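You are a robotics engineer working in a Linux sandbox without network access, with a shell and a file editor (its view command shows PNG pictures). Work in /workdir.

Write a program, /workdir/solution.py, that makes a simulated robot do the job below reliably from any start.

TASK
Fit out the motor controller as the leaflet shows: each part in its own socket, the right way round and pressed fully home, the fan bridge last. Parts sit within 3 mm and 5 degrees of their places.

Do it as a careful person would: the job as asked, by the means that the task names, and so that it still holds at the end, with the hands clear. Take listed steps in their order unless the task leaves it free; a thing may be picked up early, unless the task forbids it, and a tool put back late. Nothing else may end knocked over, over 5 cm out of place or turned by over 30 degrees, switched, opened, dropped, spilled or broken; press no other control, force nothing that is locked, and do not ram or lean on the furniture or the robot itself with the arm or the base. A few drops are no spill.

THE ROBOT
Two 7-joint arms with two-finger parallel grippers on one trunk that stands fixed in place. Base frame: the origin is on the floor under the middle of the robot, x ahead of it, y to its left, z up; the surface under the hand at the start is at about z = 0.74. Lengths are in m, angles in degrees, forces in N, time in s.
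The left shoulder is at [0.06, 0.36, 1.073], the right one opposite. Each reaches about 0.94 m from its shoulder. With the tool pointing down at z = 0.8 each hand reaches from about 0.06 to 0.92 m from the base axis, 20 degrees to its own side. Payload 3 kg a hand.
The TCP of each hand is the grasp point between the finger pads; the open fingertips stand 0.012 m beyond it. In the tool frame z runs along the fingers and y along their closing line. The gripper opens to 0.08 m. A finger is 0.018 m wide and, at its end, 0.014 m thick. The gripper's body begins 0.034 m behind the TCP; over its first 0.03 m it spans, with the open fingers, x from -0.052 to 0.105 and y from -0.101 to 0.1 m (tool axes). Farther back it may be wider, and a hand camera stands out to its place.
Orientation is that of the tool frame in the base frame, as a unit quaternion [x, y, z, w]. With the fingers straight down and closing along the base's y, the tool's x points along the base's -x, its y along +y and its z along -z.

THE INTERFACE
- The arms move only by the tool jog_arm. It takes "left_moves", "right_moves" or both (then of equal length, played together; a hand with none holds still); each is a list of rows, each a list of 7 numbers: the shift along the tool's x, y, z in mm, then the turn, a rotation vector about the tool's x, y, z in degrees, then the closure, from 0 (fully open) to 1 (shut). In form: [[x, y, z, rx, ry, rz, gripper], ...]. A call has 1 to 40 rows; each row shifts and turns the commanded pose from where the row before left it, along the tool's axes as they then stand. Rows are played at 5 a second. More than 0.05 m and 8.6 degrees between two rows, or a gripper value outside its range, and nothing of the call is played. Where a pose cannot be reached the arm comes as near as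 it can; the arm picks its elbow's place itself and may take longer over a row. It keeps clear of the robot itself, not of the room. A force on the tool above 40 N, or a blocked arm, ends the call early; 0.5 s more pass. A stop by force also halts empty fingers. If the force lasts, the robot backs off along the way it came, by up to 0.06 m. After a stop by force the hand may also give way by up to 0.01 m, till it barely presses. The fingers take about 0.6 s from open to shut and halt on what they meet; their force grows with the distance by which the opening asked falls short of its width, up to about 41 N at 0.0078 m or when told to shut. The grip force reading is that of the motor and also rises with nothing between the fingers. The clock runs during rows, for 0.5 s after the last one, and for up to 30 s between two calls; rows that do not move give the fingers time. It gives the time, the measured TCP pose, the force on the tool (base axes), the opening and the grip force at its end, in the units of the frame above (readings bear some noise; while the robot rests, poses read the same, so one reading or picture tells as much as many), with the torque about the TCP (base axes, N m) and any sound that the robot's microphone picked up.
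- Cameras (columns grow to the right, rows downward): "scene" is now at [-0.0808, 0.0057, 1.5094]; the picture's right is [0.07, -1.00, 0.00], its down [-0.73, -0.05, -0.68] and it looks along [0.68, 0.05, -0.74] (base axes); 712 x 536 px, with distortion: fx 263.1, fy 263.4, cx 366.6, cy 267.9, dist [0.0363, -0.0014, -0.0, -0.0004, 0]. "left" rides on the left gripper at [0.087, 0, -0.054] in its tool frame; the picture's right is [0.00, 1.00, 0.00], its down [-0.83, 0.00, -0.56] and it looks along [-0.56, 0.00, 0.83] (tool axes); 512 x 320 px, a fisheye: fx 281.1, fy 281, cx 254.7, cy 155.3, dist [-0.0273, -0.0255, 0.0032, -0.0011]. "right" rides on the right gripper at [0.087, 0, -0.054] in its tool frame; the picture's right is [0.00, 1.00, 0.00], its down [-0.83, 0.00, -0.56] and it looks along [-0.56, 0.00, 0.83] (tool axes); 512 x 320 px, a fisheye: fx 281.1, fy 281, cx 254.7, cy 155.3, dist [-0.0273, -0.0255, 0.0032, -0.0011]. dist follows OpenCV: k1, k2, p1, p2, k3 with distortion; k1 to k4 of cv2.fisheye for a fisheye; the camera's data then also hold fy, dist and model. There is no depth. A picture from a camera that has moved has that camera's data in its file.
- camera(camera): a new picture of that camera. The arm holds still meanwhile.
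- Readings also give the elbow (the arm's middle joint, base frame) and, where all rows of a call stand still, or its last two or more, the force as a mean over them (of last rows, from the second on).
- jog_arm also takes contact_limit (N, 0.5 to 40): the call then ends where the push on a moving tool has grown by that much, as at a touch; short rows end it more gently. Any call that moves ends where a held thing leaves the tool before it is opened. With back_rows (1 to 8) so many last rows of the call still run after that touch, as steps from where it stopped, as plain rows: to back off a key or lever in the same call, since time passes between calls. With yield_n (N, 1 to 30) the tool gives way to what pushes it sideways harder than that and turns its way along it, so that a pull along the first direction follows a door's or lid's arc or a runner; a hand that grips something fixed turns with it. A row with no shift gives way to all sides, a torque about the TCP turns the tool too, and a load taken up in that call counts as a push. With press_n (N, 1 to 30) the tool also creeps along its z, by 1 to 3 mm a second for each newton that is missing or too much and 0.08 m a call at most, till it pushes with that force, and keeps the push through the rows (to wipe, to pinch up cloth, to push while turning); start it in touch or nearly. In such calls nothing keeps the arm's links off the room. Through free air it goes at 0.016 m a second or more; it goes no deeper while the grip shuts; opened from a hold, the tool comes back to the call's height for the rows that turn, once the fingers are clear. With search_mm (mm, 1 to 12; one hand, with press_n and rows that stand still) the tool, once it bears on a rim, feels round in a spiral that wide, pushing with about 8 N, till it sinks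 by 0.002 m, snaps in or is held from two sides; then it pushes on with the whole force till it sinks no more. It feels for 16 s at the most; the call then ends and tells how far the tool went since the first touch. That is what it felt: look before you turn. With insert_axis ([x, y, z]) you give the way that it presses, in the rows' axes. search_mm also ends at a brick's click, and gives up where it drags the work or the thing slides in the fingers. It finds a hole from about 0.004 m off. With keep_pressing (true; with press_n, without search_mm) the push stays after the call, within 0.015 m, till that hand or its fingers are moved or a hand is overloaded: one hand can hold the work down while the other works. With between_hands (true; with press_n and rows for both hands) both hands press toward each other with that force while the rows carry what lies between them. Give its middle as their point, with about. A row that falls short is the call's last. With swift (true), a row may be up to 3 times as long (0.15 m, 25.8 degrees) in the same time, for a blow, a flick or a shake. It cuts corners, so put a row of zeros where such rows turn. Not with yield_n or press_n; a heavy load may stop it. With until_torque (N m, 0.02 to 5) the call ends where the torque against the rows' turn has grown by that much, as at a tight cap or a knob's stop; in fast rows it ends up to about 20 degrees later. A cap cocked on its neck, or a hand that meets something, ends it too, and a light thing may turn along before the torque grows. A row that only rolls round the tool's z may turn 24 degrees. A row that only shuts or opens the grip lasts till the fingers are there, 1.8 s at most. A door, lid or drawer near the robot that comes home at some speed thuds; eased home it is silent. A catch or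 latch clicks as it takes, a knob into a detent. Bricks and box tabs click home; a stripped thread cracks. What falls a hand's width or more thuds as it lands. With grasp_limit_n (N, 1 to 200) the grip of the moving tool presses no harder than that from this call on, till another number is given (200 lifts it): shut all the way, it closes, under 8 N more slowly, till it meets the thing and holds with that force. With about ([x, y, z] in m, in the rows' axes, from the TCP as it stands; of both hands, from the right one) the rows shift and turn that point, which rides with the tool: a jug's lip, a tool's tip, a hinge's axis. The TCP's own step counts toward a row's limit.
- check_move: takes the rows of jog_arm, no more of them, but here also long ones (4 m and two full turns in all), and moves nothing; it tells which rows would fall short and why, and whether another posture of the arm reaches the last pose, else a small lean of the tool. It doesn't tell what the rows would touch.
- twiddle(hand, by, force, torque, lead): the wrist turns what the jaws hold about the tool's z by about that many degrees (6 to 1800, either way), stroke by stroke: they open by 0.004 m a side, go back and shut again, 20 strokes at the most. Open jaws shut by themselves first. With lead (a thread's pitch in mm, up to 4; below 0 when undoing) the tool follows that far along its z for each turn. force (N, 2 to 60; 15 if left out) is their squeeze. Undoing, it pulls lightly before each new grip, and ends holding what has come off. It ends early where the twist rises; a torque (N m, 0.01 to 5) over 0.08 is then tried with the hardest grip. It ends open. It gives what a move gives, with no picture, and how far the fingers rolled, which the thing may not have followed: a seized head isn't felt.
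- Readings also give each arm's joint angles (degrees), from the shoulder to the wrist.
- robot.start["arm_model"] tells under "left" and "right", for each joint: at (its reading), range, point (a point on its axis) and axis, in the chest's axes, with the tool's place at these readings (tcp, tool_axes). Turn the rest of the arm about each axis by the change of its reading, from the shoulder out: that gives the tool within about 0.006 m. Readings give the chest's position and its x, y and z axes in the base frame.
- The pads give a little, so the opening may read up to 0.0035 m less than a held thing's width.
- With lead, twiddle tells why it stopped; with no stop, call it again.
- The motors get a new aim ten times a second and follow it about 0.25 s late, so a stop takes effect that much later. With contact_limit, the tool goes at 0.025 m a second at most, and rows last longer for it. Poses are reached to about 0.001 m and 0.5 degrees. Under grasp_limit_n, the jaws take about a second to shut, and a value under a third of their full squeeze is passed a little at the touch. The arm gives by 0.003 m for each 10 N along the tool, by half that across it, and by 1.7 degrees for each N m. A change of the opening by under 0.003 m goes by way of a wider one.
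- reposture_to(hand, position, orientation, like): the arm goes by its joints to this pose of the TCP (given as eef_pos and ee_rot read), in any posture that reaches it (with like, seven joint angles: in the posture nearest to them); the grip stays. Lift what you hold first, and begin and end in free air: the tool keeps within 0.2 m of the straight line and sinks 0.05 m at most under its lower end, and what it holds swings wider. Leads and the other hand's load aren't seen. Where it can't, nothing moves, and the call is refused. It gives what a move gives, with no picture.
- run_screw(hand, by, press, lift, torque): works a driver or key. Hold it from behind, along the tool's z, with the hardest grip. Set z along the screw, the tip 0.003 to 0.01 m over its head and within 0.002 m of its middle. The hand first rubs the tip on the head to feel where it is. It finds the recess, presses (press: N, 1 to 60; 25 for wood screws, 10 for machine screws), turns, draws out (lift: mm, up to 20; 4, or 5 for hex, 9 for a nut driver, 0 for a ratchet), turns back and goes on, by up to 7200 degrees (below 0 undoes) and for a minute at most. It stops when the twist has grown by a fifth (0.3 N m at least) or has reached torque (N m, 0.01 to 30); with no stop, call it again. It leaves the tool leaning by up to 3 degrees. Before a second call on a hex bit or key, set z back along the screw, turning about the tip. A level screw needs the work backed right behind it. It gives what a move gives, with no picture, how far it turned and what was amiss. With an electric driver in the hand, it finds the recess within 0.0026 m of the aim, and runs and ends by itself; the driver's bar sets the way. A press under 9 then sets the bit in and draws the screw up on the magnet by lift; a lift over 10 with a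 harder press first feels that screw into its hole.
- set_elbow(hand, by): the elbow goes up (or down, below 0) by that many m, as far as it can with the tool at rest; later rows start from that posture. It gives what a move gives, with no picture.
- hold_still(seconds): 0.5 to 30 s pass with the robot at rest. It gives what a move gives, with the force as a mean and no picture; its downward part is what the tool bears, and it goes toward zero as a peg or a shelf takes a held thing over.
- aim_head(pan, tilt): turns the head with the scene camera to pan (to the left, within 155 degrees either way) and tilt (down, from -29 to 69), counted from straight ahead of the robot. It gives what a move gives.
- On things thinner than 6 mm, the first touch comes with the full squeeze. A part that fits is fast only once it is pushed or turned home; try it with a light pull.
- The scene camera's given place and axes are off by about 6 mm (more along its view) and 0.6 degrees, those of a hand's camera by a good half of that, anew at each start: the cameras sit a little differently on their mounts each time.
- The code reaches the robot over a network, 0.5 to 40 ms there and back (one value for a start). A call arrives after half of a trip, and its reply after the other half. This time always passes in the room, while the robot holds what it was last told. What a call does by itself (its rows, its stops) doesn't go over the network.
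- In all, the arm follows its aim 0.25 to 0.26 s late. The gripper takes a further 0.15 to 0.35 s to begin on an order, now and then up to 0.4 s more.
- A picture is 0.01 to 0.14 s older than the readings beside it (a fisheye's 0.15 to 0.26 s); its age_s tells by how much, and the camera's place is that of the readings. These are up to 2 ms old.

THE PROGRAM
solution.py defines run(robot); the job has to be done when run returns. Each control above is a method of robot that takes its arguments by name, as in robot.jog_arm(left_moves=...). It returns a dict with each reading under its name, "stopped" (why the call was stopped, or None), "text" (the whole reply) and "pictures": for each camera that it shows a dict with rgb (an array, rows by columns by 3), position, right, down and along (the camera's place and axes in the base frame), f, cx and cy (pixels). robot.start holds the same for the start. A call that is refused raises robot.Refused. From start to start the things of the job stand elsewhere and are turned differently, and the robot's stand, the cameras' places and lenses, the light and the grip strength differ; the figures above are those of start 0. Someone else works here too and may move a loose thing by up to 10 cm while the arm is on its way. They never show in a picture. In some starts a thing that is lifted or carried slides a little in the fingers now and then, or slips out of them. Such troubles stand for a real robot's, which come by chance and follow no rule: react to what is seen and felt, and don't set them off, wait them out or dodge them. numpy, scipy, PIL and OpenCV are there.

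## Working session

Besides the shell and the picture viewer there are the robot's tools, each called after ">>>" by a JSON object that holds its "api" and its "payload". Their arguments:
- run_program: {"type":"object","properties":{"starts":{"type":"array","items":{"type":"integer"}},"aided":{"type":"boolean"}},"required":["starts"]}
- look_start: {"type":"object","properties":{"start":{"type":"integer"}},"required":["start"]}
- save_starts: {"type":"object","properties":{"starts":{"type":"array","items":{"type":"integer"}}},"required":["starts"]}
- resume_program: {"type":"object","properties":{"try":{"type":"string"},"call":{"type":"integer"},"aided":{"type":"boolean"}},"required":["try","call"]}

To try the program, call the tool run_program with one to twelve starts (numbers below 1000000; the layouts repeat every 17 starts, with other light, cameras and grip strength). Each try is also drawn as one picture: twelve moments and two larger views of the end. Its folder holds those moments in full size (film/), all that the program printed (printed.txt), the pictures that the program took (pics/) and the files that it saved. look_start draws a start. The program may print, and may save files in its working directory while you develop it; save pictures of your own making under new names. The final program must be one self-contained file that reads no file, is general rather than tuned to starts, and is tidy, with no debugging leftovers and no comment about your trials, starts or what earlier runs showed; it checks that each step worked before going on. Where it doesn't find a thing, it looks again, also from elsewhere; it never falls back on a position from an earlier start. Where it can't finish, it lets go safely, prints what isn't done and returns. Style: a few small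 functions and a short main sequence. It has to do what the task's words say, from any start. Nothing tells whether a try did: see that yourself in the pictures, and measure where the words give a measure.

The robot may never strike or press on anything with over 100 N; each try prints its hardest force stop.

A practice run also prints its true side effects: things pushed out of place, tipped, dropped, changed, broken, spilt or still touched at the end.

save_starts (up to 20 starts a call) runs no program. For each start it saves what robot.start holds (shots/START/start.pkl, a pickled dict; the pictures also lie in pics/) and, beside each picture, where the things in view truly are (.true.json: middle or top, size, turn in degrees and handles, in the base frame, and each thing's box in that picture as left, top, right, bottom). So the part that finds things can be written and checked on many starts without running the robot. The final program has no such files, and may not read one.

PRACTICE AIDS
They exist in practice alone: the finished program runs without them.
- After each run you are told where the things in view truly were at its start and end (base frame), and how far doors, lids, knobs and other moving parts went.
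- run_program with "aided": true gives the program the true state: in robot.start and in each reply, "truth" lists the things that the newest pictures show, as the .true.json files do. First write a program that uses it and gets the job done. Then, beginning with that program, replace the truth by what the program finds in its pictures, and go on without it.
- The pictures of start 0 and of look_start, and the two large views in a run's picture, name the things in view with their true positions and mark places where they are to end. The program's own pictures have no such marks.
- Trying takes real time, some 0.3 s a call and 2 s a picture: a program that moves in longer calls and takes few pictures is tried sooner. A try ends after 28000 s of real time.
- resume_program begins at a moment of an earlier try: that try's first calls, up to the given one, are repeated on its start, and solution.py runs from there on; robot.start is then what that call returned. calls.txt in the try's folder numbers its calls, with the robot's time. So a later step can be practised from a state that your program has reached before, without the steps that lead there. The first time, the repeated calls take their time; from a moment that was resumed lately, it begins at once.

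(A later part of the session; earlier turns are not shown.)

```bash
cd /workdir && wc -l src/*.py && cat build.sh && cat dev/cfg.py && cat dev/probe.py && cat src/a_geometry.py src/b_models.py
```

```text
  120 src/a_geometry.py
   88 src/b_models.py
  189 src/c_view.py
  131 src/d_find.py
  102 src/e_bench.py
  197 src/f_arm.py
  104 src/g_grips.py
  166 src/h_look.py
  258 src/i_handle.py
   68 src/j_main.py
 1423 total
#!/bin/bash
# usage: build.sh [extra files appended after the sources]
cd /workdir; cat src/[a-j]_*.py "$@" > solution.py; python -c "compile(open('solution.py').read(),'s','exec')"; wc -l solution.py
LIMIT = 1200
ONLY = lambda bench, part: 'fuse' in part.name


# ---- practice instrumentation
import pickle, time, os, traceback
_LOG = open('log.txt', 'w'); _T0 = time.time(); _STATE = {'n': 0, 'truth': None, 'depth': 0, 't': 0}
np.set_printoptions(suppress=True, linewidth=200)
def log(*a): print('%4d %4d' % (time.time() - _T0, _STATE['t']), ' ' * _STATE['depth'], *a, file=_LOG, flush=True)
def _p(T): return 'None' if T is None else '%s%s' % (T[:3, 3].round(1), Rotation.from_matrix(T[:3, :3]).as_euler('ZYX', degrees=True).round(1))
def _s(x):
    if isinstance(x, Arm): return x.side
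    if isinstance(x, Part): return x.name
    if isinstance(x, Grip): return 'Grip(z%s y%s at%s w%.1f m%.1f)' % (x.pose[:3, 2].round(2), x.pose[:3, 1].round(1), x.pose[:3, 3].round(1), x.width, x.merit)
    if isinstance(x, Grips): return 'Grips'
    if isinstance(x, np.ndarray): return _p(x) if x.shape == (4, 4) else str(x.round(1)) if x.size < 8 else 'arr'
    if isinstance(x, (tuple, list)): return '(' + ', '.join(filter(None, map(_s, x[:6]))) + ')'
    if isinstance(x, (float, np.floating)): return '%.2f' % x
    if isinstance(x, (bool, np.bool_, int, str, type(None))): return str(x)
    return ''
def _truth(part):
    T = _STATE['truth']
    if not T or part.pose is None: return ''
    c = part.centre(part.pose); T = [t for t in T if 'controller' not in t['name'] and 'centre' in t]
    if not T: return ''
    t = min(T, key=lambda t: norm(1000 * np.array(t['centre']) - c))
    tilt = np.degrees(np.arccos(np.clip(part.pose[2, 2], -1, 1))); yaw = np.degrees(np.arctan2(part.pose[1, 0], part.pose[0, 0]))
    return 'TRUTH %s err %s dyaw %.0f tilt %s/%.0f' % (t['name'], (c - 1000 * np.array(t['centre'])).round(1), wrapped(yaw - t['yaw'], 0), t['tilt'], tilt)
def _wrap(name, enter=False, truth=False):
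    f = globals()[name]
    def g(*a, **k):
        if enter: log('>', name, _s([x for x in a if not isinstance(x, tuple) or isinstance(x, Grip)]))
        part = [x for x in a if isinstance(x, Part)] + [x.part for x in a if isinstance(x, Arm) and x.part]
        _STATE['depth'] += 1
        try: r = f(*a, **k)
        except Mishap as e: log('<', name, 'MISHAP', e); raise
        finally: _STATE['depth'] -= 1
        log('<', name, _s(r), *([part[0].name, _p(part[0].pose), _truth(part[0])] if part and truth else []))
        return r
    globals()[name] = g
for _n in ('attempt', 'pick', 'hand_over', 'set_down', 'insert', 'recover', 'tamp', 'check_board'): _wrap(_n, True)
for _n in ('choose', 'close_on', 'meeting', 'recognise', 'find_board', 'press'): _wrap(_n)
for _n in ('locate', 'inspect', 'slippage', 'seated'): _wrap(_n, truth=True)
LIMIT = 900
class TimeUp(BaseException): pass
_act = Arm.act
def _act2(self, control, **o):
    if time.time() - _T0 > LIMIT: raise TimeUp()
    part = self.part
    try: return _act(self, control, **o)
    finally:
        R = self.reading; _STATE['t'] = R['t']; rows = o.get(self.side + '_moves')
        extra = [l for l in R['text'].split('\n') if not l.startswith(('left_', 'right_', 'chest', 'head ', 't:', 'stopped', 'left joints', 'right joints'))]
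        o = {k: np.round(v, 1).tolist() for k, v in o.items() if k in ('contact_limit', 'press_n', 'like')}
        rel = 'REL%s' % twist(inv(_STATE['bench'].home(part)) @ part.pose).round(1) if part and gap(_STATE['bench'].home(part), part.pose)[0] < 20 else ''
        log('jog' if rows else 'elbow' if 'like' not in o else 'swing', self.side[0], len(rows or ()), o or '', rel or _p(self.pose), 'w%.1f' % self.width, 'F', R[self.side + '_wrist_force'],
            'q', np.round(R[self.side + '_joint angles']).astype(int), 'e%.0f' % (self.sign * 1000 * R[self.side + '_elbow'][1] - 360), (R['stopped'] or '')[:110], *extra)
Arm.act = _act2
def _view(self):
    reply = self.robot.camera(camera=self.side); picture = reply['pictures'][self.side]
    _STATE['truth'] = reply.get('truth'); _STATE['n'] += 1
    hands = [(a.width, a.pose) for a in (self, self.other)]; b = _STATE.get('bench')
    small = dict(picture, rgb=cv2.imencode('.png', picture['rgb'])[1])
    pickle.dump(dict(picture=small, bias=self.bias, mount=self.mount, gain=self.gain, hands=hands, side=self.side, truth=_STATE['truth'],
                     held=[a.part and a.part.name for a in (self, self.other)],
                     bench=b and (b.board, b.leaflet, [p.pose for p in b.parts], [p.fitted for p in b.parts])), open('v%03d.pkl' % _STATE['n'], 'wb'))
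    log('view', _STATE['n'], self.side)
    return View(picture, self.bias @ camera_pose(picture) @ self.mount, self.gain, join(hand(w).placed(p) for w, p in hands))
Arm.view = _view
def _reaches2(self, poses):
    try: text = self.robot.check_move(**{self.side + '_moves': self.rows(self.way([self.pose, *poses], 400, 40))})['text']
    except self.robot.Refused as e: text = 'refused ' + str(e)
    if not text.startswith('every row'): log('unreachable', _p(poses[-1]), 'strain %.1f' % self.strain(poses[-1]), text[:260])
    return text.startswith('every row')
Arm.reaches = _reaches2
_calibrate = calibrate
def calibrate(arms, bench):
    _STATE['bench'] = bench; _calibrate(arms, bench)
    log('CAL', _p(bench.board), [twist(a.mount).round(2) for a in arms], arms[0].bias[:3, 3].round(2), [np.round(a.gain, 2) for a in arms])
_judge = Evidence.judge
def _judge2(self, *a):
    _STATE['judged'] = r = _judge(self, *a); return r
Evidence.judge = _judge2
_shows = Bench.shows
def _shows2(self, view, board):
    r = _shows(self, view, board); a, n = _STATE['judged']
    T = [t for t in _STATE['truth'] or () if 'main' in t['name']]
    log('shows', r, twist(inv(self.board) @ board)[[0, 1, 5]].round(2), 'q %.2f of %d' % (a / max(n, 1), n), _p(board), T and (T[0].get('centre'), T[0]['yaw'])); return r
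Bench.shows = _shows2
_seated = seated
def seated(*a):
    r = _seated(*a); a, n = _STATE['judged']; log('seated q %.2f' % (a / max(n, 1))); return r
_take_stock = take_stock
def take_stock(arms, bench):
    _take_stock(arms, bench); log('LEAFLET', _p(bench.leaflet))
    _STATE['truth'] = arms[0].robot.start.get('truth')
    for p in bench.parts: log('STOCK', p.name, _p(p.pose), _truth(p))
_fit = fit
ONLY = lambda bench, part: True
def fit(arms, bench, part):
    if not part.fitted and ONLY(bench, part):
        log('=== FIT', part.name); _fit(arms, bench, part); log('=== DONE', part.name, part.fitted)
_run = run
def run(robot):
    try: _run(robot)
    except TimeUp: log('TIME UP'); print('TIME UP')
    except Exception:
        log(traceback.format_exc()); raise
    finally: log('END cpu %.0f' % time.process_time())
import collections
import contextlib
import copy
import functools
import itertools

import cv2
import numpy as np
from numpy.linalg import inv, norm
from scipy.ndimage import maximum_filter
from scipy.optimize import least_squares
from scipy.spatial.transform import Rotation

cv2.setNumThreads(1)


# ---------------------------------------------------------------- geometry (mm, degrees, 4 x 4 poses)

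def frame(shift=(0, 0, 0), turn=(0, 0, 0)):
    pose = np.eye(4)
    pose[:3, :3] = cv2.Rodrigues(np.radians(turn, dtype=float))[0]
    pose[:3, 3] = shift
    return pose


def shift(x=0, y=0, z=0):
    return frame((x, y, z))


def turn(x=0, y=0, z=0):
    return frame(turn=(x, y, z))


def from_axes(position, axes):
    return frame(1000 * np.array(position), Rotation.from_matrix(np.transpose(axes)).as_rotvec(degrees=True))


def apply(pose, points):
    return np.asarray(points) @ pose[:3, :3].T + pose[:3, 3]


def twist(pose):
    return np.r_[pose[:3, 3], Rotation.from_matrix(pose[:3, :3]).as_rotvec(degrees=True)]


def gap(a, b):
    """Distance and angle between two poses."""
    step = twist(inv(a) @ b)
    return norm(step[:3]), norm(step[3:])


def wrapped(angle, middle):
    return middle + (angle - middle + 180) % 360 - 180


def at(pose, position):
    """The same orientation at another position."""
    moved = pose.copy()
    moved[:3, 3] = position
    return moved


def cheapest(options):
    """What follows the cost in each option, the cheapest first."""
    return [rest[0] if len(rest) == 1 else rest for _, *rest in sorted(options, key=lambda option: option[0])]


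class Shape:
    """A set of six-sided convex blocks, each of one material."""
    FACES = np.array([(0, 1, 3, 2), (4, 6, 7, 5), (0, 4, 5, 1), (2, 3, 7, 6), (0, 2, 6, 4), (1, 5, 7, 3)])

    def __init__(self, corners, paint):
        self.corners, self.paint = corners, paint

    def __add__(self, other):
        return Shape(np.concatenate([self.corners, other.corners]), np.r_[self.paint, other.paint])

    def placed(self, pose):
        return Shape(apply(pose, self.corners), self.paint)

    def above(self, height):
        """The blocks that reach above this height."""
        tall = self.corners[..., 2].max(1) > height
        return Shape(self.corners[tall], self.paint[tall])

    def planes(self):
        quad = self.corners[:, self.FACES]
        normal = np.cross(quad[:, :, 2] - quad[:, :, 0], quad[:, :, 3] - quad[:, :, 1])
        normal /= norm(normal, axis=-1, keepdims=True)
        return normal, (normal * quad[:, :, 0]).sum(-1)

    @property
    def points(self):
        return self.corners.reshape(-1, 3)


def block(material, size, heights, xs=(0,), ys=(0,), taper=0):
    """Equal upright blocks at all xs and ys; taper widens their back and narrows their front."""
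    corners = [[(x + i * (size[0] + j * taper) / 2, y + j * size[1] / 2, z)
                for i in (-1, 1) for j in (-1, 1) for z in heights] for x in xs for y in ys]
    return Shape(np.array(corners, float), np.full(len(corners), PAINT[material]))


def join(shapes):
    return functools.reduce(Shape.__add__, shapes)


def row(count, pitch, middle=0):
    return middle + pitch * (np.arange(count) - (count - 1) / 2)


def clearance(a, b, shifts=np.zeros((1, 3)), enough=20):
    """For each shift of shape a: how far it keeps from shape b at the least; below 0 where they may meet."""
    (normal_a, offset_a), (normal_b, offset_b) = a.planes(), b.planes()
    room = np.dstack([np.einsum('ifx,jcx->ijfc', normal_a, b.corners).min(-1) - offset_a[:, None],
                      np.einsum('jfx,icx->ijfc', normal_b, a.corners).min(-1) - offset_b])
    rate = np.concatenate(np.broadcast_arrays(-normal_a[:, None], normal_b[None]), 2)
    middle = shifts.mean(0)
    close = (room + rate @ middle).max(-1) < enough + norm(shifts - middle, axis=1).max()
    return (room[close][..., None] + rate[close] @ shifts.T).max(1).min(0, initial=enough)

# ---------------------------------------------------------------- what the things look like

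# A material, the two ends of a range of its hue (log red / green, log blue / green), the width of that range,
# and its least and greatest log brightness, in a picture that is balanced to give the mat MAT_RGB.
COLOURS = [
    ('mat', (-.29, .185), (-.26, .17), .05, 4.2, 5.3), ('table', (-.23, -.01), (-.19, .01), .05, 4, 5),
    ('pcb', (-1.05, -.42), (-.12, 0), .07, 3.6, 5.4), ('black', (-.1, .1), (-.04, .07), .08, 2, 4.55),
    ('black', (-.3, .2), (-.2, .05), .13, 2, 3.85), ('metal', (-.12, .05), (-.06, .2), .1, 4.3, 6),
    ('white', (-.06, -.02), (-.06, .07), .07, 4.7, 6), ('grey', (-.16, .13), (-.09, .1), .06, 4.2, 5.5),
    ('purple', (.1, .35), (.42, .95), .16, 3.5, 5.2), ('blue', (-1.1, .7), (-.35, .52), .17, 3.4, 5.3),
    ('green', (-1.25, -.66), (-.55, -.34), .12, 3.3, 5.3), ('orange', (.4, -.4), (.58, -1.1), .16, 3.3, 5.3),
    ('red', (.6, 0), (1.8, -.15), .22, 3.3, 5.4), ('yellow', (.02, -.4), (.1, -2.2), .15, 3.8, 5.8)]
PAINT = {name: k for k, name in enumerate([*dict.fromkeys(entry[0] for entry in COLOURS), 'pins', 'other'])}
MAT_RGB = np.array([90, 120, 145])

# Parts stand on the tips of their pins at z = 0; their front, which faces the robot once fitted, is -y.
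DRIVER = join([
    block('pins', (.7, 18.4), (0, 6), (-6.35, 6.35)), block('black', (2.5, 20.3), (6, 8.5), (-6.35, 6.35)),
    block('purple', (15.6, 24.5), (8.5, 10.2), ys=[-1.1]), block('yellow', (6.7, 5.8), (10.2, 14.5), ys=[-9.6]),
    block('metal', (11, 14), (10.2, 12.4), ys=[2.3]), block('metal', (1.2, 14), (12.4, 24), row(5, 2.45), [2.3])])
PROCESSOR = join([
    block('pins', (36.2, .7), (0, 6), ys=(-7.62, 7.62)), block('black', (38.1, 2.5), (6, 8.5), ys=(-7.62, 7.62)),
    block('blue', (46, 18.5), (8.5, 10.1)), block('black', (19.5, 12), (10.1, 12.8), [1.8]),
    block('metal', (8, 7.8), (10.1, 13.8), [-20.5]), block('red', (4.5, 3.7), (10.1, 12.3), [17.3])])
RELAY = join([
    block('metal', (6.1, .8), (0, 9), ys=[-7.2]), block('metal', (.8, 4.4), (0, 9), (-4.25, 4.25), [6.3]),
    block('black', (15.3, 22.5), (9, 33.8)), block('white', (14, 4.5), (33.8, 33.9), ys=[-8.6])])
BRIDGE = join([
    block('orange', (4.8, 13.6), (0, 8), (-58, 58)), block('orange', (10.2, 24.2), (8, 30.5), (-58, 58)),
    block('orange', (126, 42), (30.5, 33.4)), block('black', (40, 40), (33.4, 43.6))])


# Sockets stand on the circuit board, z = 0.
DRIVER_SOCKET = block('black', (3.65, 21.4), (0, 8.5), (-6.35, 6.35)) + block('yellow', (8.2, 4.4), (0, .1), ys=[-16.7])
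PROCESSOR_SOCKET = block('black', (39.1, 3.6), (0, 8.5), ys=(-7.62, 7.62))
RELAY_SOCKET = join([
    block('white', (18.4, 25.4), (0, 10.2)), block('black', (7.5, 1.9), (10.2, 10.3), ys=[-7]),
    block('black', (1.9, 5.5), (10.2, 10.3), (-4.25, 4.25), [6.1]), block('white', (14.5, 3.2), (0, .1), ys=[-15.7])])
BRIDGE_SOCKET = block('orange', (10.1, 19.3), (0, 8.6), (-58, 58)) + block('other', (5.9, 14.8), (8.6, 8.7), (-58, 58))


def plug(colour, poles):
    shape = join([
        block(colour, (5 * poles - 3, 6.9), (0, 8.2), taper=2), block(colour, (5 * poles, 12.1), (8.2, 23.8)),
        block('black', (3, 4.5), (23.8, 23.9), row(poles, 5.1), [1.4]),
        block('metal', (3, .3), (16.5, 19.5), row(poles, 5.1), [-6.2])])
    socket = block(colour, (5 * poles + 4, 11.6), (0, 9)) + block('other', (5 * poles - 2.2, 7.4), (9, 9.1), taper=2)
    return shape, socket, colour


def fuse(colour):
    shape = join([block('metal', (5.2, .7), (0, 6.5), (-4.65, 4.65)), block(colour, (18.5, 3.7), (6.5, 17)),
                  block(colour, (19.1, 4.9), (17, 19))])
    return shape, block('black', (21.9, 6.9), (0, 9)) + block(colour, (28.7, 13.3), (0, .1)), colour


# The order of the leaflet: name, shape, socket, main colour, and the place of the pin tips when pressed home.
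ASSEMBLY = [
    ('driver X', DRIVER, DRIVER_SOCKET, 'purple', -76, 4, 2.5),
    ('driver Y', DRIVER, DRIVER_SOCKET, 'purple', -42, 4, 2.5),
    ('driver Z', DRIVER, DRIVER_SOCKET, 'purple', -8, 4, 2.5),
    ('processor', PROCESSOR, PROCESSOR_SOCKET, 'blue', -55, -44, 2.5),
    ('red fuse', *fuse('red'), 40, -43, 2.5),
    ('yellow fuse', *fuse('yellow'), 84, -43, 2.5),
    ('brake relay', RELAY, RELAY_SOCKET, 'black', 52, 6, 2),
    ('claw relay', RELAY, RELAY_SOCKET, 'black', 88, 6, 2),
    ('green plug', *plug('green', 4), -76, 52, 1.3),
    ('grey plug', *plug('grey', 4), -42, 52, 1.3),
    ('blue plug', *plug('blue', 4), -8, 52, 1.3),
    ('orange plug', *plug('orange', 3), 86, 52, 1.3),
    ('fan bridge', BRIDGE, BRIDGE_SOCKET, 'orange', -42, 4, 1.5)]

# The board's axes: x to the robot's right, y away from it, z = 0 on top of the circuit board.
MAT, TABLE = -15.5, -25.5
TABLE_TOP = 740     # above the floor
BASE = join([
    block('table', (1100, 540), (TABLE - 20, TABLE), ys=[30]),
    block('mat', (720, 300), (TABLE, MAT), ys=[-50]), block('other', (125, 18), (MAT, MAT + .1), [-283], [-180]),
    block('other', (240, 148), (MAT, -9)), block('pcb', (224, 132), (-9, 0)),
    block('other', (10, 10), (0, 12.5), (30, 45), [55]), block('black', (12, 12), (0, 1.5), [-2], [-44]),
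    block('black', (20, 26), (MAT, -7), row(3, 60, -230), [40]),
    block('black', (26, 13), (MAT, -7), row(3, 60, -230), [-35]),
    block('black', (7.5, 22), (MAT, -7), (-290, -240), [-115]), block('black', (43, 23), (MAT, -7), [-180], [-115]),
    block('black', (16, 23), (MAT, -5), (170, 230), [40]), block('black', (20, 13.5), (MAT, -7), [290], [40]),
    block('black', (128, 22), (MAT, -7), [235], [-70])])
LEAFLET = Shape(np.array([[(x, y * depth + 96, z) for x in (-210, 210) for y in (-1, 1)
                           for depth, z in ((97, 0), (8, 265))]], float), np.array([PAINT['other']]))
```

```bash
cd /workdir && cat src/c_view.py src/d_find.py
```

```text
# ---------------------------------------------------------------- pictures

NOISE = 12      # grey levels by which a painted model may differ from a picture
TRUST = .1      # neighbouring pixels err together, so each counts for less than one reading


@functools.lru_cache(8)
def fisheye_rays(lens, size, fine):
    """Unit rays of a picture, with fine x fine staggered samples to a pixel."""
    fx, fy, cx, cy, *dist = lens
    v, u = np.mgrid[:size[0] * fine, :size[1] * fine]
    x = ((u + (v % fine + .5) / fine) / fine - .5 - cx) / fx
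    y = ((v + (u % fine + .5) / fine) / fine - .5 - cy) / fy
    angle = radius = np.hypot(x, y) + 1e-9
    for _ in range(8):
        angle = radius / np.polyval([*dist[::-1], 1], angle ** 2)
    return np.stack([np.sin(angle) * x / radius, np.sin(angle) * y / radius, np.cos(angle)]).astype(np.float32)


def camera_pose(picture):
    return from_axes(picture['position'], [picture['right'], picture['down'], picture['along']])


class View:
    """A picture of a hand camera, with the means to draw shapes into it."""

    def __init__(self, picture, pose, gain, fingers):
        self.rgb = np.float32(picture['rgb'] * gain)
        self.size = self.rgb.shape[:2]
        self.lens = (picture['f'], picture['fy'], picture['cx'], picture['cy'], *picture['dist'])
        self.pose = pose
        self.whole = (0, 0, self.size[1], self.size[0])
        self.fingers = cv2.dilate(self.draw(fingers, self.whole)[1], np.ones((3, 3)))
        self.fingers[self.rays(self.whole)[2] < .53] = 1

    def past(self, shape):
        """The same view, less what the shape hides."""
        view = copy.copy(self)
        view.fingers = np.maximum(self.fingers, cv2.dilate(self.draw(shape, self.whole)[1], np.ones((9, 9))))
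        return view

    def hue(self):
        rgb = smooth(self.rgb, .7) + 6
        return np.log(rgb[..., ::2] / rgb[..., 1:2])

    def likeness(self):
        """Per material and pixel: how well the colour suits it, from 0 to 1."""
        light = np.log(smooth(self.rgb, .7).mean(-1) + 6)
        maps = np.zeros((len(PAINT), *self.size), np.float32)
        maps[[PAINT['pins'], PAINT['other']]] = .35
        for name, start, end, width, dark, bright in COLOURS:
            line, hue = np.float32(np.subtract(end, start)), self.hue - np.float32(start)
            off = hue - np.clip(hue @ line / (line @ line), 0, 1)[..., None] * line
            off = (off ** 2).sum(-1) / width ** 2 + ((light - np.clip(light, dark, bright)) / .15) ** 2
            maps[PAINT[name]] = np.maximum(maps[PAINT[name]], 1 / (1 + off ** 2))
        return maps

    def paint(self, shape, box):
        """Per pixel: the material seen (or -1) and its nearness."""
        face, near = self.draw(shape, box)
        return np.where(face < 0, -1, shape.paint[face // 6]), near

    def rays(self, box, fine=1):
        u0, v0, u1, v1 = np.multiply(box, fine)
        return fisheye_rays(self.lens, self.size, fine)[:, v0:v1, u0:u1]

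    def pixels(self, points):
        fx, fy, cx, cy, *dist = self.lens
        local = (points - self.pose[:3, 3]) @ self.pose[:3, :3]
        radius = np.hypot(local[..., 0], local[..., 1]) + 1e-9
        angle = np.minimum(np.arctan2(radius, local[..., 2]), 1.5)
        scale = angle * np.polyval([*dist[::-1], 1], angle ** 2) / radius
        return local[..., :2] * scale[..., None] * (fx, fy) + (cx, cy)

    def ground(self, u, v, height):
        """Where the rays of these pixels meet a level plane."""
        ray = np.moveaxis(self.rays(self.whole)[:, v, u], 0, -1) @ self.pose[:3, :3].T
        return self.pose[:3, 3] + ray * (height - self.pose[2, 3]) / np.minimum(ray[..., 2:], -1e-3)

    def box(self, points, margin):
        uv = self.pixels(points)
        corners = np.r_[np.floor(uv.min(0) - margin), np.ceil(uv.max(0) + margin)]
        return tuple(np.clip(corners, 0, self.whole[2:] * 2).astype(int))

    def draw(self, shape, box, fine=1):
        """Per sample: the face seen (6 * block + side, or -1) and its nearness (1 / distance)."""
        rays = self.rays(box, fine)
        face, near = np.full(rays.shape[1:], -1, np.int16), np.zeros(rays.shape[1:], np.float32)
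        normal, offset = shape.placed(inv(self.pose)).planes()
        uv = (self.pixels(shape.corners) + .5 - box[:2]) * fine
        span = np.ptp(uv, axis=1).max(1, keepdims=True)
        margin = 2 + span ** 2 / (500 * fine)
        starts, ends = (np.maximum(e, 0).astype(int) for e in (uv.min(1) - margin, uv.max(1) + margin))
        for k, (start, end) in enumerate(zip(starts, ends)):
            window = np.s_[start[1]:end[1], start[0]:end[0]]
            front = offset[k] < 0
            if near[window].size and front.any():
                meet = np.tensordot(np.float32(normal[k] / offset[k][:, None]), rays[(slice(None), *window)], 1)
                entry = meet[front].min(0)
                hit = (entry > meet[~front].max(0)) & (entry > near[window])
                near[window][hit] = entry[hit]
                face[window][hit] = 6 * k + np.flatnonzero(front)[meet[front][:, hit].argmin(0)]
        return face, near


def cut(image, box):
    return image[box[1]:box[3], box[0]:box[2]]


def smooth(image, sigma):
    return cv2.GaussianBlur(image, (0, 0), sigma).reshape(image.shape) if sigma else image


def slope(image):
    return np.stack(np.gradient(image, axis=(1, 0)), -1)


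def background(image, cover, blur):
    """The picture as it would look behind the covered pixels."""
    outside = np.dstack([image, np.ones_like(cover)]) * (np.float32(cover < .03) + 1e-6)
    spread = smooth(outside, 1.5 + blur) + .01 * cv2.blur(outside, (21 + 10 * int(blur),) * 2)
    return spread[..., :3] / spread[..., 3:]


def repaint(view, shape, box, blur=0):
    """Paints the shape over the background, each kind of face in the colour that suits the picture best.

    Per pixel: what is left over, the slope of the paint, and the shape's nearness (0 off it, -1 if hidden)."""
    image = smooth(cut(view.rgb, box), blur)
    fine = 3 if image.size < 15000 and not blur else 2
    face, near = view.draw(shape, box, fine)
    label = np.where(face < 0, -1, 6 * shape.paint[face // 6] + face % 6)
    share = np.dstack([cv2.resize(np.float32(label == k), image.shape[1::-1], interpolation=cv2.INTER_AREA)
                       for k in [-2, *np.flatnonzero(np.bincount(label[label >= 0]))]])
    share = smooth(share, np.hypot(.7, blur))
    cover = share.sum(-1, keepdims=True)
    near = cv2.dilate(near[::fine, ::fine], np.ones((5 + 2 * int(2 * blur),) * 2))
    near[cv2.dilate(cut(view.fingers, box), np.ones((1 + 2 * int(blur),) * 2)) > .97 * near] = -1
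    back = background(image, cover, blur)
    wanted, basis = image - (1 - cover) * back, share[near > 0]
    mean = (basis.T @ image[near > 0] + 1) / (basis.sum(0)[:, None] + .01)
    colours = np.linalg.solve(basis.T @ basis + .3 * np.eye(len(mean)), basis.T @ wanted[near > 0] + .3 * mean)
    paint = share @ np.float32(colours)
    return (wanted - paint) / NOISE, (slope(paint) - back[..., None] * slope(cover)) / NOISE, near


def misfit(view, shape, box):
    if min(box[2] - box[0], box[3] - box[1]) < 12:
        return 0
    error, _, _ = repaint(view, shape, box)
    return np.log1p((error ** 2).mean(-1))[cut(view.fingers, box) == 0].sum()


def compare(view, shape, pose, blur):
    """The normal equations for a step of the pose, in its own axes, that suits the view better."""
    shape = shape.placed(pose)
    box = view.box(shape.points, 6 + 2 * blur)
    if min(box[2] - box[0], box[3] - box[1]) < 12:
        return np.zeros((6, 7))
    error, edge, near = repaint(view, shape, box, blur)
    used = (near > 0) & (abs(edge).sum((2, 3)) > .02)
    error, edge = error[used], edge[used]
    points = apply(view.pose, view.rays(box)[:, used].T / near[used][:, None])
    local = apply(inv(pose), points)
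    flow = np.stack([view.pixels(points + .1 * axis) - view.pixels(points) for axis in pose[:3, :3].T], -1) / .1
    pull = -edge @ flow
    jacobian = np.concatenate([pull, np.radians(np.cross(local[:, None], pull))], -1).reshape(-1, 6)
    trusted = TRUST * jacobian / np.repeat(1 + (error ** 2).mean(1), 3)[:, None]
    return trusted.T @ np.c_[jacobian, error.ravel()]


def refine(views, shapes, start, spread, axes=np.eye(4), blurs=(2, 2, 1, 1, 1, 0, 0, 0, 0)):
    """The pose at which the shapes match the views best, and how firmly the views fix it.

    The spread tells how far it may lie from the start, along and about the given axes."""
    pose = start
    axes = np.kron(np.eye(2), axes[:3, :3].T @ pose[:3, :3])
    prior = axes.T @ np.diag(1 / np.square(spread)) @ axes
    for blur in blurs:
        equations = sum(compare(view, shape, pose, blur) for view in views for shape in shapes)
        firm, pull = equations[:, :6], equations[:, 6]
        step = np.linalg.solve(1.2 * firm + prior, pull + prior @ twist(inv(pose) @ start))
        step /= max(1, norm(step[:3]) / 3, norm(step[3:]) / 6)
        pose = pose @ frame(step[:3], step[3:])
    return pose, firm


# ---------------------------------------------------------------- recognising parts

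SIDES = [turn(), turn(180), turn(90), turn(-90), turn(0, 90), turn(0, -90)]
LEANING = [turn(a) @ turn(0, 0, b) for a in (45, 90, 135) for b in range(0, 360, 45) if a != 90 or b % 90]
LYING = (8, 8, 4, 8, 8, 20)


class Part:
    def __init__(self, name, shape, socket, colour, x, y, depth):
        self.name, self.shape, self.socket, self.colour = name, shape, socket.placed(shift(x, y)), PAINT[colour]
        self.seat = shift(x, y, depth)                  # its place on the board when pressed home
        self.rim = socket.points[:, 2].max() - depth    # how far above that place it meets the socket
        self.middle = (shape.points.min(0) + shape.points.max(0)) / 2
        self.radius = norm(shape.points - self.middle, axis=1).max()
        self.stands = np.ptp(shape.points[shape.points[:, 2] == 0, 1]) > 5      # upright, on its own
        self.pose = None                                # where it was last seen
        self.tried, self.fitted = [], False             # the grips in which it has been picked up

    def centre(self, pose):
        return apply(pose, self.middle)

    def resting(self, turned, spot):
        """Its pose when it lies like this on the surface at the spot."""
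        pose = at(turned, spot - turned[:3, :3] @ self.middle)
        return shift(z=spot[2] - apply(pose, self.shape.points)[:, 2].min()) @ pose

    def levelled(self, pose, spot):
        """The pose put flat on the surface at the spot, if it is all but there."""
        side = max(SIDES, key=lambda side: (pose @ inv(side))[2, 2])
        flat = self.resting(turn(z=twist(pose @ inv(side))[5]) @ side, spot)
        return flat if norm(apply(flat - pose, self.shape.points), axis=1).max() < 2 else pose


class Evidence:
    """What a view shows over and above the things that are known to be there."""

    def __init__(self, view, known):
        self.view = view
        paint, near = view.paint(known, view.whole)
        expected = np.take_along_axis(view.likeness, paint[None] % len(PAINT), 0)[0]
        self.gain = (view.likeness - expected) * (view.fingers < near + 1e-9)
        self.near = np.maximum(near, view.fingers)

    def slide(self, shape, reach):
        """Shifts the drawn shape to where it explains most; gives that amount and the shift in pixels."""
        outer = self.view.box(shape.points, reach)
        inner = self.view.box(shape.points, 0)
        if min(inner[2] - inner[0], inner[3] - inner[1]) < 4:
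            return 0, np.zeros(2)
        paint, _ = self.view.paint(shape, inner)
        total = sum(cv2.matchTemplate(cut(self.gain[k], outer), np.float32(paint == k), cv2.TM_CCORR)
                    for k in np.unique(shape.paint))
        _, amount, _, corner = cv2.minMaxLoc(total)
        return amount, np.add(corner, outer[:2]) - inner[:2]

    def judge(self, shape, colour):
        """How much the shape explains, less what is left of its colour around it; and its area in view."""
        box = self.view.box(shape.points, 6)
        paint, near = self.view.paint(shape, box)
        seen = near > .985 * cut(self.near, box)
        if not seen.any():
            return np.zeros(2)
        gain = self.gain[:, box[1]:box[3], box[0]:box[2]]
        rim = cv2.dilate(np.uint8(paint >= 0), np.ones((9, 9))) > cv2.dilate(np.uint8(paint >= 0), np.ones((3, 3)))
        explained = np.take_along_axis(gain, paint[None] % len(PAINT), 0)[0][seen].sum()
        return np.array([explained - gain[colour][rim].clip(0).sum(), seen.sum()])


def match(part, evidence, pose):
    """How well the part at this pose explains the views: in all, and from 0 to 1."""
    amount, area = sum(e.judge(part.shape.placed(pose), part.colour) for e in evidence)
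    return amount, amount / max(area, 50)


def best_of(part, evidence, poses):
    """The pose that accounts best for both the colours and the edges in the views."""
    points = np.vstack([apply(pose, part.shape.points) for pose in poses])
    return max(poses, key=lambda pose: match(part, evidence, pose)[0] - sum(
        misfit(e.view, part.shape.placed(pose), e.view.box(points, 6)) for e in evidence))


def triangulate(views, point, shifts):
    """The step that shifts the point by these pixels in the views, at about the same height."""
    rates = [(v.pixels(point + np.eye(3)) - v.pixels(point)).T for v in views] + [[(0, 0, .3)]]
    return np.linalg.lstsq(np.vstack(rates), np.r_[np.ravel(shifts), 0], rcond=None)[0]


def guesses(part, evidence, spot, side):
    """Rough poses of a part that lies on this side near the spot, at well different yaws, the likeliest first."""
    views, options = [e.view for e in evidence], []
    reach = [int((4 + .6 * part.radius) * v.lens[0] / norm(v.pose[:3, 3] - spot)) for v in views]
    for yaw in range(0, 360, 15):
        pose = part.resting(turn(z=yaw) @ side, spot)
        amounts, shifts = zip(*(e.slide(part.shape.placed(pose), r) for e, r in zip(evidence, reach)))
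        options.append((-sum(amounts), frame(triangulate(views, part.centre(pose), shifts)) @ pose))
    poses = cheapest(options)
    while poses:
        yield poses[0]
        poses = [pose for pose in poses if gap(pose, poses[0])[1] > 50]


def recognise(part, evidence, spot, sides=SIDES, tries=3):
    """The best pose of a part that lies near the spot, and how well it matches."""
    views = [e.view for e in evidence]
    poses = [refine(views, [part.shape], pose, LYING, blurs=(2, 2, 1, 1, 0))[0]
             for side in sides for pose in itertools.islice(guesses(part, evidence, spot, side), tries)]
    best, _ = refine(views, [part.shape], best_of(part, evidence, poses), LYING, blurs=(0, 0, 0))
    return best, match(part, evidence, best)[1]


def sharpness(view, points):
    """How well a view shows these points; 0 where it does not."""
    uv = np.float32(view.pixels(points))
    free = cv2.erode(np.float32(view.fingers == 0), np.ones((15, 15)), borderValue=0)
    return cv2.remap(free, uv, None, cv2.INTER_NEAREST) * (250 / norm(points - view.pose[:3, 3], axis=-1)) ** 6


def mosaic(views, images, points):
    """The images of several views, laid onto a grid of points."""
    weights = [sharpness(view, points) for view in views]
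    layers = [cv2.remap(image, np.float32(view.pixels(points)), None, cv2.INTER_LINEAR)
              for view, image in zip(views, images)]
    return np.float32(sum(w * layer for w, layer in zip(weights, layers)) / (sum(weights) + 1e-4))


def peaks(image, size, count=4):
    image = smooth(image, size)
    rows, columns = np.nonzero((image == cv2.dilate(image, np.ones((9, 9)))) & (image > max(.015, .3 * image.max())))
    return sorted(zip(rows, columns), key=lambda peak: -image[peak])[:count]
```

```bash
cd /workdir && cat src/e_bench.py src/f_arm.py
```

```text
# ---------------------------------------------------------------- the bench

class Bench:
    """What is known about the board, the leaflet and the parts."""
    LOW, HIGH = np.array([-560, -250]), np.array([560, 360])    # the mapped area, in the board's axes

    def __init__(self, board):
        self.board = board
        self.leaflet = board @ shift(y=130, z=TABLE)    # taken to stand close behind the board until it is seen
        self.parts = [Part(*entry) for entry in ASSEMBLY]

    def known(self, but=None):
        shapes = [join([BASE, *(p.socket for p in self.parts)]).placed(self.board)]
        shapes += [p.shape.placed(p.pose) for p in self.parts if p is not but and p.pose is not None]
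        return join(shapes if self.leaflet is None else shapes + [LEAFLET.placed(self.leaflet)])

    def home(self, part):
        return self.board @ part.seat

    def grid(self, height, step=2):
        x, y = np.meshgrid(*(np.arange(a, b, step) for a, b in zip(self.LOW, self.HIGH)))
        return apply(self.board, np.dstack([x, y, np.full(x.shape, height)]))

    def ground(self, point):
        """The point of the table, mat or circuit board that lies under this one."""
        x, y, _ = apply(inv(self.board), point)
        height = 0 if abs(x) < 112 and abs(y) < 66 else MAT if abs(x) < 360 and abs(y + 50) < 150 else TABLE
        return apply(self.board, (x, y, height))

    def sight(self, part, views):
        """Poses at which the views may show the part, the likeliest first."""
        evidence = [Evidence(view, self.known(but=part)) for view in views]
        grid, found = self.grid(MAT + part.radius / 2.5), []
        stain = mosaic(views, [e.gain[part.colour].clip(0) for e in evidence], grid)
        for peak in peaks(stain * (grid[..., 0] > self.front), part.radius / 2.5):
            nearest = sorted(evidence, key=lambda e: -sharpness(e.view, grid[peak][None, None])[0, 0])[:2]
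            found.append(recognise(part, nearest, self.ground(grid[peak]), tries=2))
            if found[-1][1] > .55:
                break
        return [pose for pose, quality in sorted(found, key=lambda entry: -entry[1]) if quality > .2]

    @property
    def front(self):
        return apply(self.board, (0, -235, 0))[0]

    def find_leaflet(self, views):
        """Its white lower edge, with the bare table before and beside it."""
        grid = self.grid(TABLE)
        paper = mosaic(views, [v.likeness[PAINT['white']] - v.likeness[PAINT['table']] for v in views], grid)
        paper[:int((110 - self.LOW[1]) / 2)] = 0
        edge = np.zeros((111, 241), np.float32)
        edge[47:55, 15:226], edge[55:63, 5:236], edge[55:63, 15:226] = -1, -2, 1
        score, (column, line), yaw = best_overlay(np.pad(paper, ((55, 55), (120, 120))), edge, np.arange(-24, 25, 1.5))
        self.leaflet = at(self.board @ turn(z=yaw), grid[line, column]) if score > .2 * abs(edge).sum() else None

    @property
    def landmarks(self):
        return [p.socket + p.shape.placed(p.seat) if p.fitted else p.socket for p in self.parts]

    def find_sockets(self, view, rough):
        """The board's pose in this view, and how firmly the view fixes it."""
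        _, offset = Evidence(view, BASE.placed(rough)).slide(join(self.landmarks).placed(rough), 24)
        start = frame(triangulate([view], rough[:3, 3], [offset])) @ rough
        return refine([view], self.landmarks, start, (10, 10, 10, 3, 3, 3), blurs=(3, 3, 2, 2, 1, 1, 1, 0, 0, 0))

    def shows(self, view, board):
        """Whether the view shows the board at this pose."""
        amount, area = Evidence(view, BASE.placed(board)).judge(join(self.landmarks).placed(board), PAINT['purple'])
        return amount > .12 * max(area, 2000)

    def slide_to(self, pose):
        """Takes the board to have slid over the table to this pose, with all that lies on its mat."""
        x, y, _, _, _, yaw = twist(inv(self.board) @ pose)
        if np.hypot(x, y) + abs(yaw) > 1.2:
            slide = self.board @ frame((x, y, 0), (0, 0, yaw)) @ inv(self.board)
            for part in self.parts:
                if part.pose is not None and self.ground(part.centre(part.pose))[2] > TABLE_TOP + 5:
                    part.pose = slide @ part.pose
            self.board = slide @ self.board


def best_overlay(image, pattern, yaws, method=cv2.TM_CCORR):
    """The score, the corner and the yaw at which the pattern lies best on the image."""
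    middle, results = (np.array(pattern.shape[::-1]) - 1) / 2, []
    for yaw in yaws:
        turned = cv2.warpAffine(pattern, cv2.getRotationMatrix2D(tuple(middle), -yaw, 1), pattern.shape[::-1])
        _, score, _, corner = cv2.minMaxLoc(cv2.matchTemplate(image, turned, method))
        results.append((score, corner, yaw))
    return max(results)


def find_board(view):
    """A rough pose of the green board on its blue mat, or None."""
    facing = frame((0, 0, TABLE_TOP - TABLE), (0, 0, -90))
    x, y = np.meshgrid(np.arange(-700, 700, 4), np.arange(100, 1100, 4))
    grid = apply(facing, np.dstack([x, y, np.zeros(x.shape)]))
    pattern = np.zeros((81, 101), np.float32)
    pattern[3:65, 5:96], pattern[24:57, 23:78] = 1, -2
    image = mosaic([view], [view.hue[..., 1] - np.median(view.hue[..., 1])], grid)
    score, (column, line), yaw = best_overlay(image, pattern, np.arange(-30, 31, 2), cv2.TM_CCOEFF_NORMED)
    return at(facing @ turn(z=yaw), grid[line + 40, column + 50]) if score > .5 else None


# ---------------------------------------------------------------- the arms

DOWN = turn(y=180)
CAMERA, SIGHT = np.array([87, 0, -54]), np.array([-.56, 0, .83])    # a hand camera's place and axis on the tool
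WRIST = (0, 0, -207)
FINGERTIP = 12.4    # beyond the tool's origin
SQUEEZE = 30


class Mishap(Exception):
    """A step did not go as planned."""


def pointing(yaw, tilt=0):
    """The tool turned about the vertical, and tilted so that its camera rises."""
    return turn(z=yaw) @ turn(y=tilt) @ DOWN


def lean(pose):
    """The angle between a tool and straight down."""
    return np.degrees(np.arccos(np.clip(-pose[2, 2], -1, 1)))


@functools.lru_cache(200)
def hand(width, slack=0):
    """Fingers, palm, camera and wrist in the tool's axes; the fingers may open by slack on each side."""
    return join([
        block('other', (18, 15 + slack), (-8, FINGERTIP), ys=row(2, width + slack + 15)),
        block('other', (20, 26 + slack), (-34, -4), ys=row(2, width + slack + 34)),
        block('other', (45, 202), (-100, -33)), block('other', (30, 44), (-100, -44), [-37]),
        block('other', (83, 54), (-110, -52), [63.5]), block('other', (120, 120), (-260, -100))])


class Reach:
    """Which poses suit an arm."""

    def __init__(self, start, side):
        self.side, self.sign = side, 1 if side == 'left' else -1
        self.model = model = {key: np.array(value) for key, value in start['arm_model'][side].items()}
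        chest = from_axes(start['chest position'], start['chest axes'])
        self.pivots, self.axes = apply(chest, 1000 * model['point']), model['axis'] @ chest[:3, :3].T
        self.tool = chest @ from_axes(model['tcp'], model['tool_axes'])
        self.shoulder, self.rest = self.pivots[0], at(DOWN, (450, 430 * self.sign, 1130))

    def forward(self, joints):
        pose = np.eye(4)
        for angle, pivot, axis in zip(joints - self.model['at'], self.pivots, self.axes):
            link = frame(pivot, angle * axis)
            link[:3, 3] -= link[:3, :3] @ pivot
            pose = pose @ link
        return pose @ self.tool

    def posture(self, pose):
        """The joint angles that reach the pose with the elbow straight up, and each one's room to its stops."""
        def miss(angles):
            return apply(self.forward(np.insert(angles, [2, 5], 0)) - pose, [(0, 0, 0), (0, 0, -200)]).ravel()

        low, high = self.model['range'].T
        found = least_squares(miss, (0, 0, 130, 0, 55), xtol=1e-3, max_nfev=15)
        joints, middle = np.insert(found.x, [2, 5], 0), (low[6] + high[6]) / 2
        joints[6] = wrapped(-self.sign * twist(inv(self.forward(joints)) @ pose)[5], middle)
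        return joints, np.minimum(joints - low, high - joints) - 10 * norm(found.fun)

    def easy_yaw(self, position):
        """The yaw in the middle of the wrist's range."""
        x, y, _ = position - self.shoulder
        return np.degrees(np.arctan2(y, x)) - 45 * self.sign

    def upright(self, position):
        return at(pointing(self.easy_yaw(position)), position)

    def split(self, pose):
        """Position, swing from straight down, and a yaw that the wrist reaches without crossing its stop."""
        axis = np.cross((0, 0, -1), pose[:3, 2])
        swing = axis / (norm(axis) + 1e-9) * lean(pose)
        return np.r_[pose[:3, 3], swing, wrapped(twist(turn(*-swing) @ pose @ DOWN)[5], self.easy_yaw(pose[:3, 3]))]

    def strain(self, pose):
        """How awkward a pose is: about 0 in the middle of the arm's range and 4 at its end."""
        wrist = apply(pose, WRIST) - self.shoulder
        winding = self.split(pose)[6] - self.easy_yaw(pose[:3, 3])
        return ((max(390 - norm(wrist[:2]), 0) / 42) ** 2 + (max(norm(wrist) - 750, 0) / 28) ** 2
                + (max(self.sign * wrist[1] - 60, 0) / 70) ** 2 + (winding / 110) ** 4)

    def cramped(self, pose):
        return norm(apply(pose, WRIST) - self.shoulder) < 308

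    def way(self, poses, stride=45, sweep=8):
        """The poses that lead through these, in steps of at most stride and sweep."""
        way = poses[:1]
        for pair in itertools.pairwise(poses):
            start, end = map(self.split, pair)
            if np.less(gap(*pair), (120, 12)).all():
                end[6] = wrapped(end[6], start[6])
            step = end - start
            count = int(max(norm(step[:3]) / stride, (norm(step[3:6]) + abs(step[6])) / sweep) + .9999)
            way += [frame(s[:3], s[3:6]) @ pointing(s[6]) for s in np.linspace(start, end, count + 1)[1:]]
        return way


class Arm(Reach):
    def __init__(self, robot, side):
        super().__init__(robot.start, side)
        self.robot, self.reading, self.other = robot, robot.start, None
        self.bias, self.mount = np.eye(4), np.eye(4)    # corrections of the arm's readings and of its camera's pose
        self.gain = 1                                   # the camera's colour balance
        self.part, self.grip = None, None               # what it holds, and how
        self.opening, self.snapped = 80, False

    @property
    def pose(self):
        turned = Rotation.from_quat(self.reading[self.side + '_ee_rot']).as_rotvec(degrees=True)
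        return self.bias @ frame(1000 * np.array(self.reading[self.side + '_eef_pos']), turned)

    @property
    def width(self):
        return 1000 * self.reading[self.side + '_grip_width']

    @property
    def body(self):
        """The open hand and what it holds, in the tool's axes."""
        return hand(80) + self.part.shape.placed(inv(self.grip.pose)) if self.part else hand(80)

    def view(self):
        picture = self.robot.camera(camera=self.side)['pictures'][self.side]
        hands = join(hand(arm.width).placed(arm.pose) for arm in (self, self.other))
        return View(picture, self.bias @ camera_pose(picture) @ self.mount, self.gain, hands)

    def rows(self, way):
        return [[*twist(inv(a) @ b).tolist(), 1 - self.opening / 80] for a, b in itertools.pairwise(way)]

    def still(self, count):
        return self.rows([np.eye(4)] * (count + 1))

    def reaches(self, poses):
        if any(map(self.cramped, self.way([self.pose, *poses])[4:] + poses[-1:])):
            return False
        try:
            reply = self.robot.check_move(**{self.side + '_moves': self.rows(self.way([self.pose, *poses], 400, 40))})
        except self.robot.Refused:
            return False
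        return reply['text'].startswith('every row')

    def act(self, control, **arguments):
        """Calls one of the robot's controls; False if something stopped it."""
        try:
            self.reading = self.other.reading = control(**arguments)
        except self.robot.Refused as refusal:
            raise Mishap(refusal) from None
        self.snapped |= 'snap' in self.reading['text'].partition('heard:')[2].partition('\n')[0]
        if self.part:
            self.part.pose = self.pose @ inv(self.grip.pose)
            if self.width < self.grip.width / 2:
                self.part = None
                raise Mishap('it slipped out of the fingers')
        return not self.reading['stopped']

    def jog(self, rows, **options):
        return all(self.act(self.robot.jog_arm, **{self.side + '_moves': rows[first:first + 40]}, **options)
                   for first in range(0, len(rows), 40))

    def confirm(self, finished, pose):
        distance, angle = gap(self.pose, pose)
        if not finished or distance > 6 or angle > 3:
            raise Mishap(self.reading['stopped'] or 'the arm fell short')

    def move(self, *poses, wait=0):
        self.confirm(self.jog(self.rows(self.way([self.pose, *poses])) + self.still(wait)), poses[-1])

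    def swing(self, pose):
        """Goes to the pose by the joints, and ends with the elbow straight up."""
        self.confirm(self.act(self.robot.reposture_to, hand=self.side, position=(pose[:3, 3] / 1000).tolist(),
                              orientation=Rotation.from_matrix(pose[:3, :3]).as_quat().tolist(),
                              like=self.posture(pose)[0].tolist()), pose)

    def raise_elbow(self):
        """Turning the hand makes the elbow drift to a side; this brings it back up."""
        across = np.cross(apply(self.pose, WRIST) - self.shoulder, (0, 0, 1))
        if abs((1000 * np.array(self.reading[self.side + '_elbow']) - self.shoulder) @ across) > 50 * norm(across):
            self.act(self.robot.set_elbow, hand=self.side, by=.3)

    def feel(self, pose, force=4, stride=2):
        """Creeps to the pose; False if it met something on the way."""
        return self.jog(self.rows(self.way([self.pose, pose], stride)), contact_limit=force)

    def settle(self, pose, within, axes=3):
        """Corrects the small error that a move leaves along the tool's first axes."""
        for _ in range(4):
            if norm((inv(pose) @ self.pose)[:axes, 3]) > within:
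                self.move(pose)

    def jaws(self, opening, squeeze=SQUEEZE):
        """Opens or shuts the fingers; the lighter their squeeze, the longer they take."""
        self.opening = min(opening, 80)
        self.jog(self.still(2 + int(50 / squeeze)), grasp_limit_n=squeeze)
```

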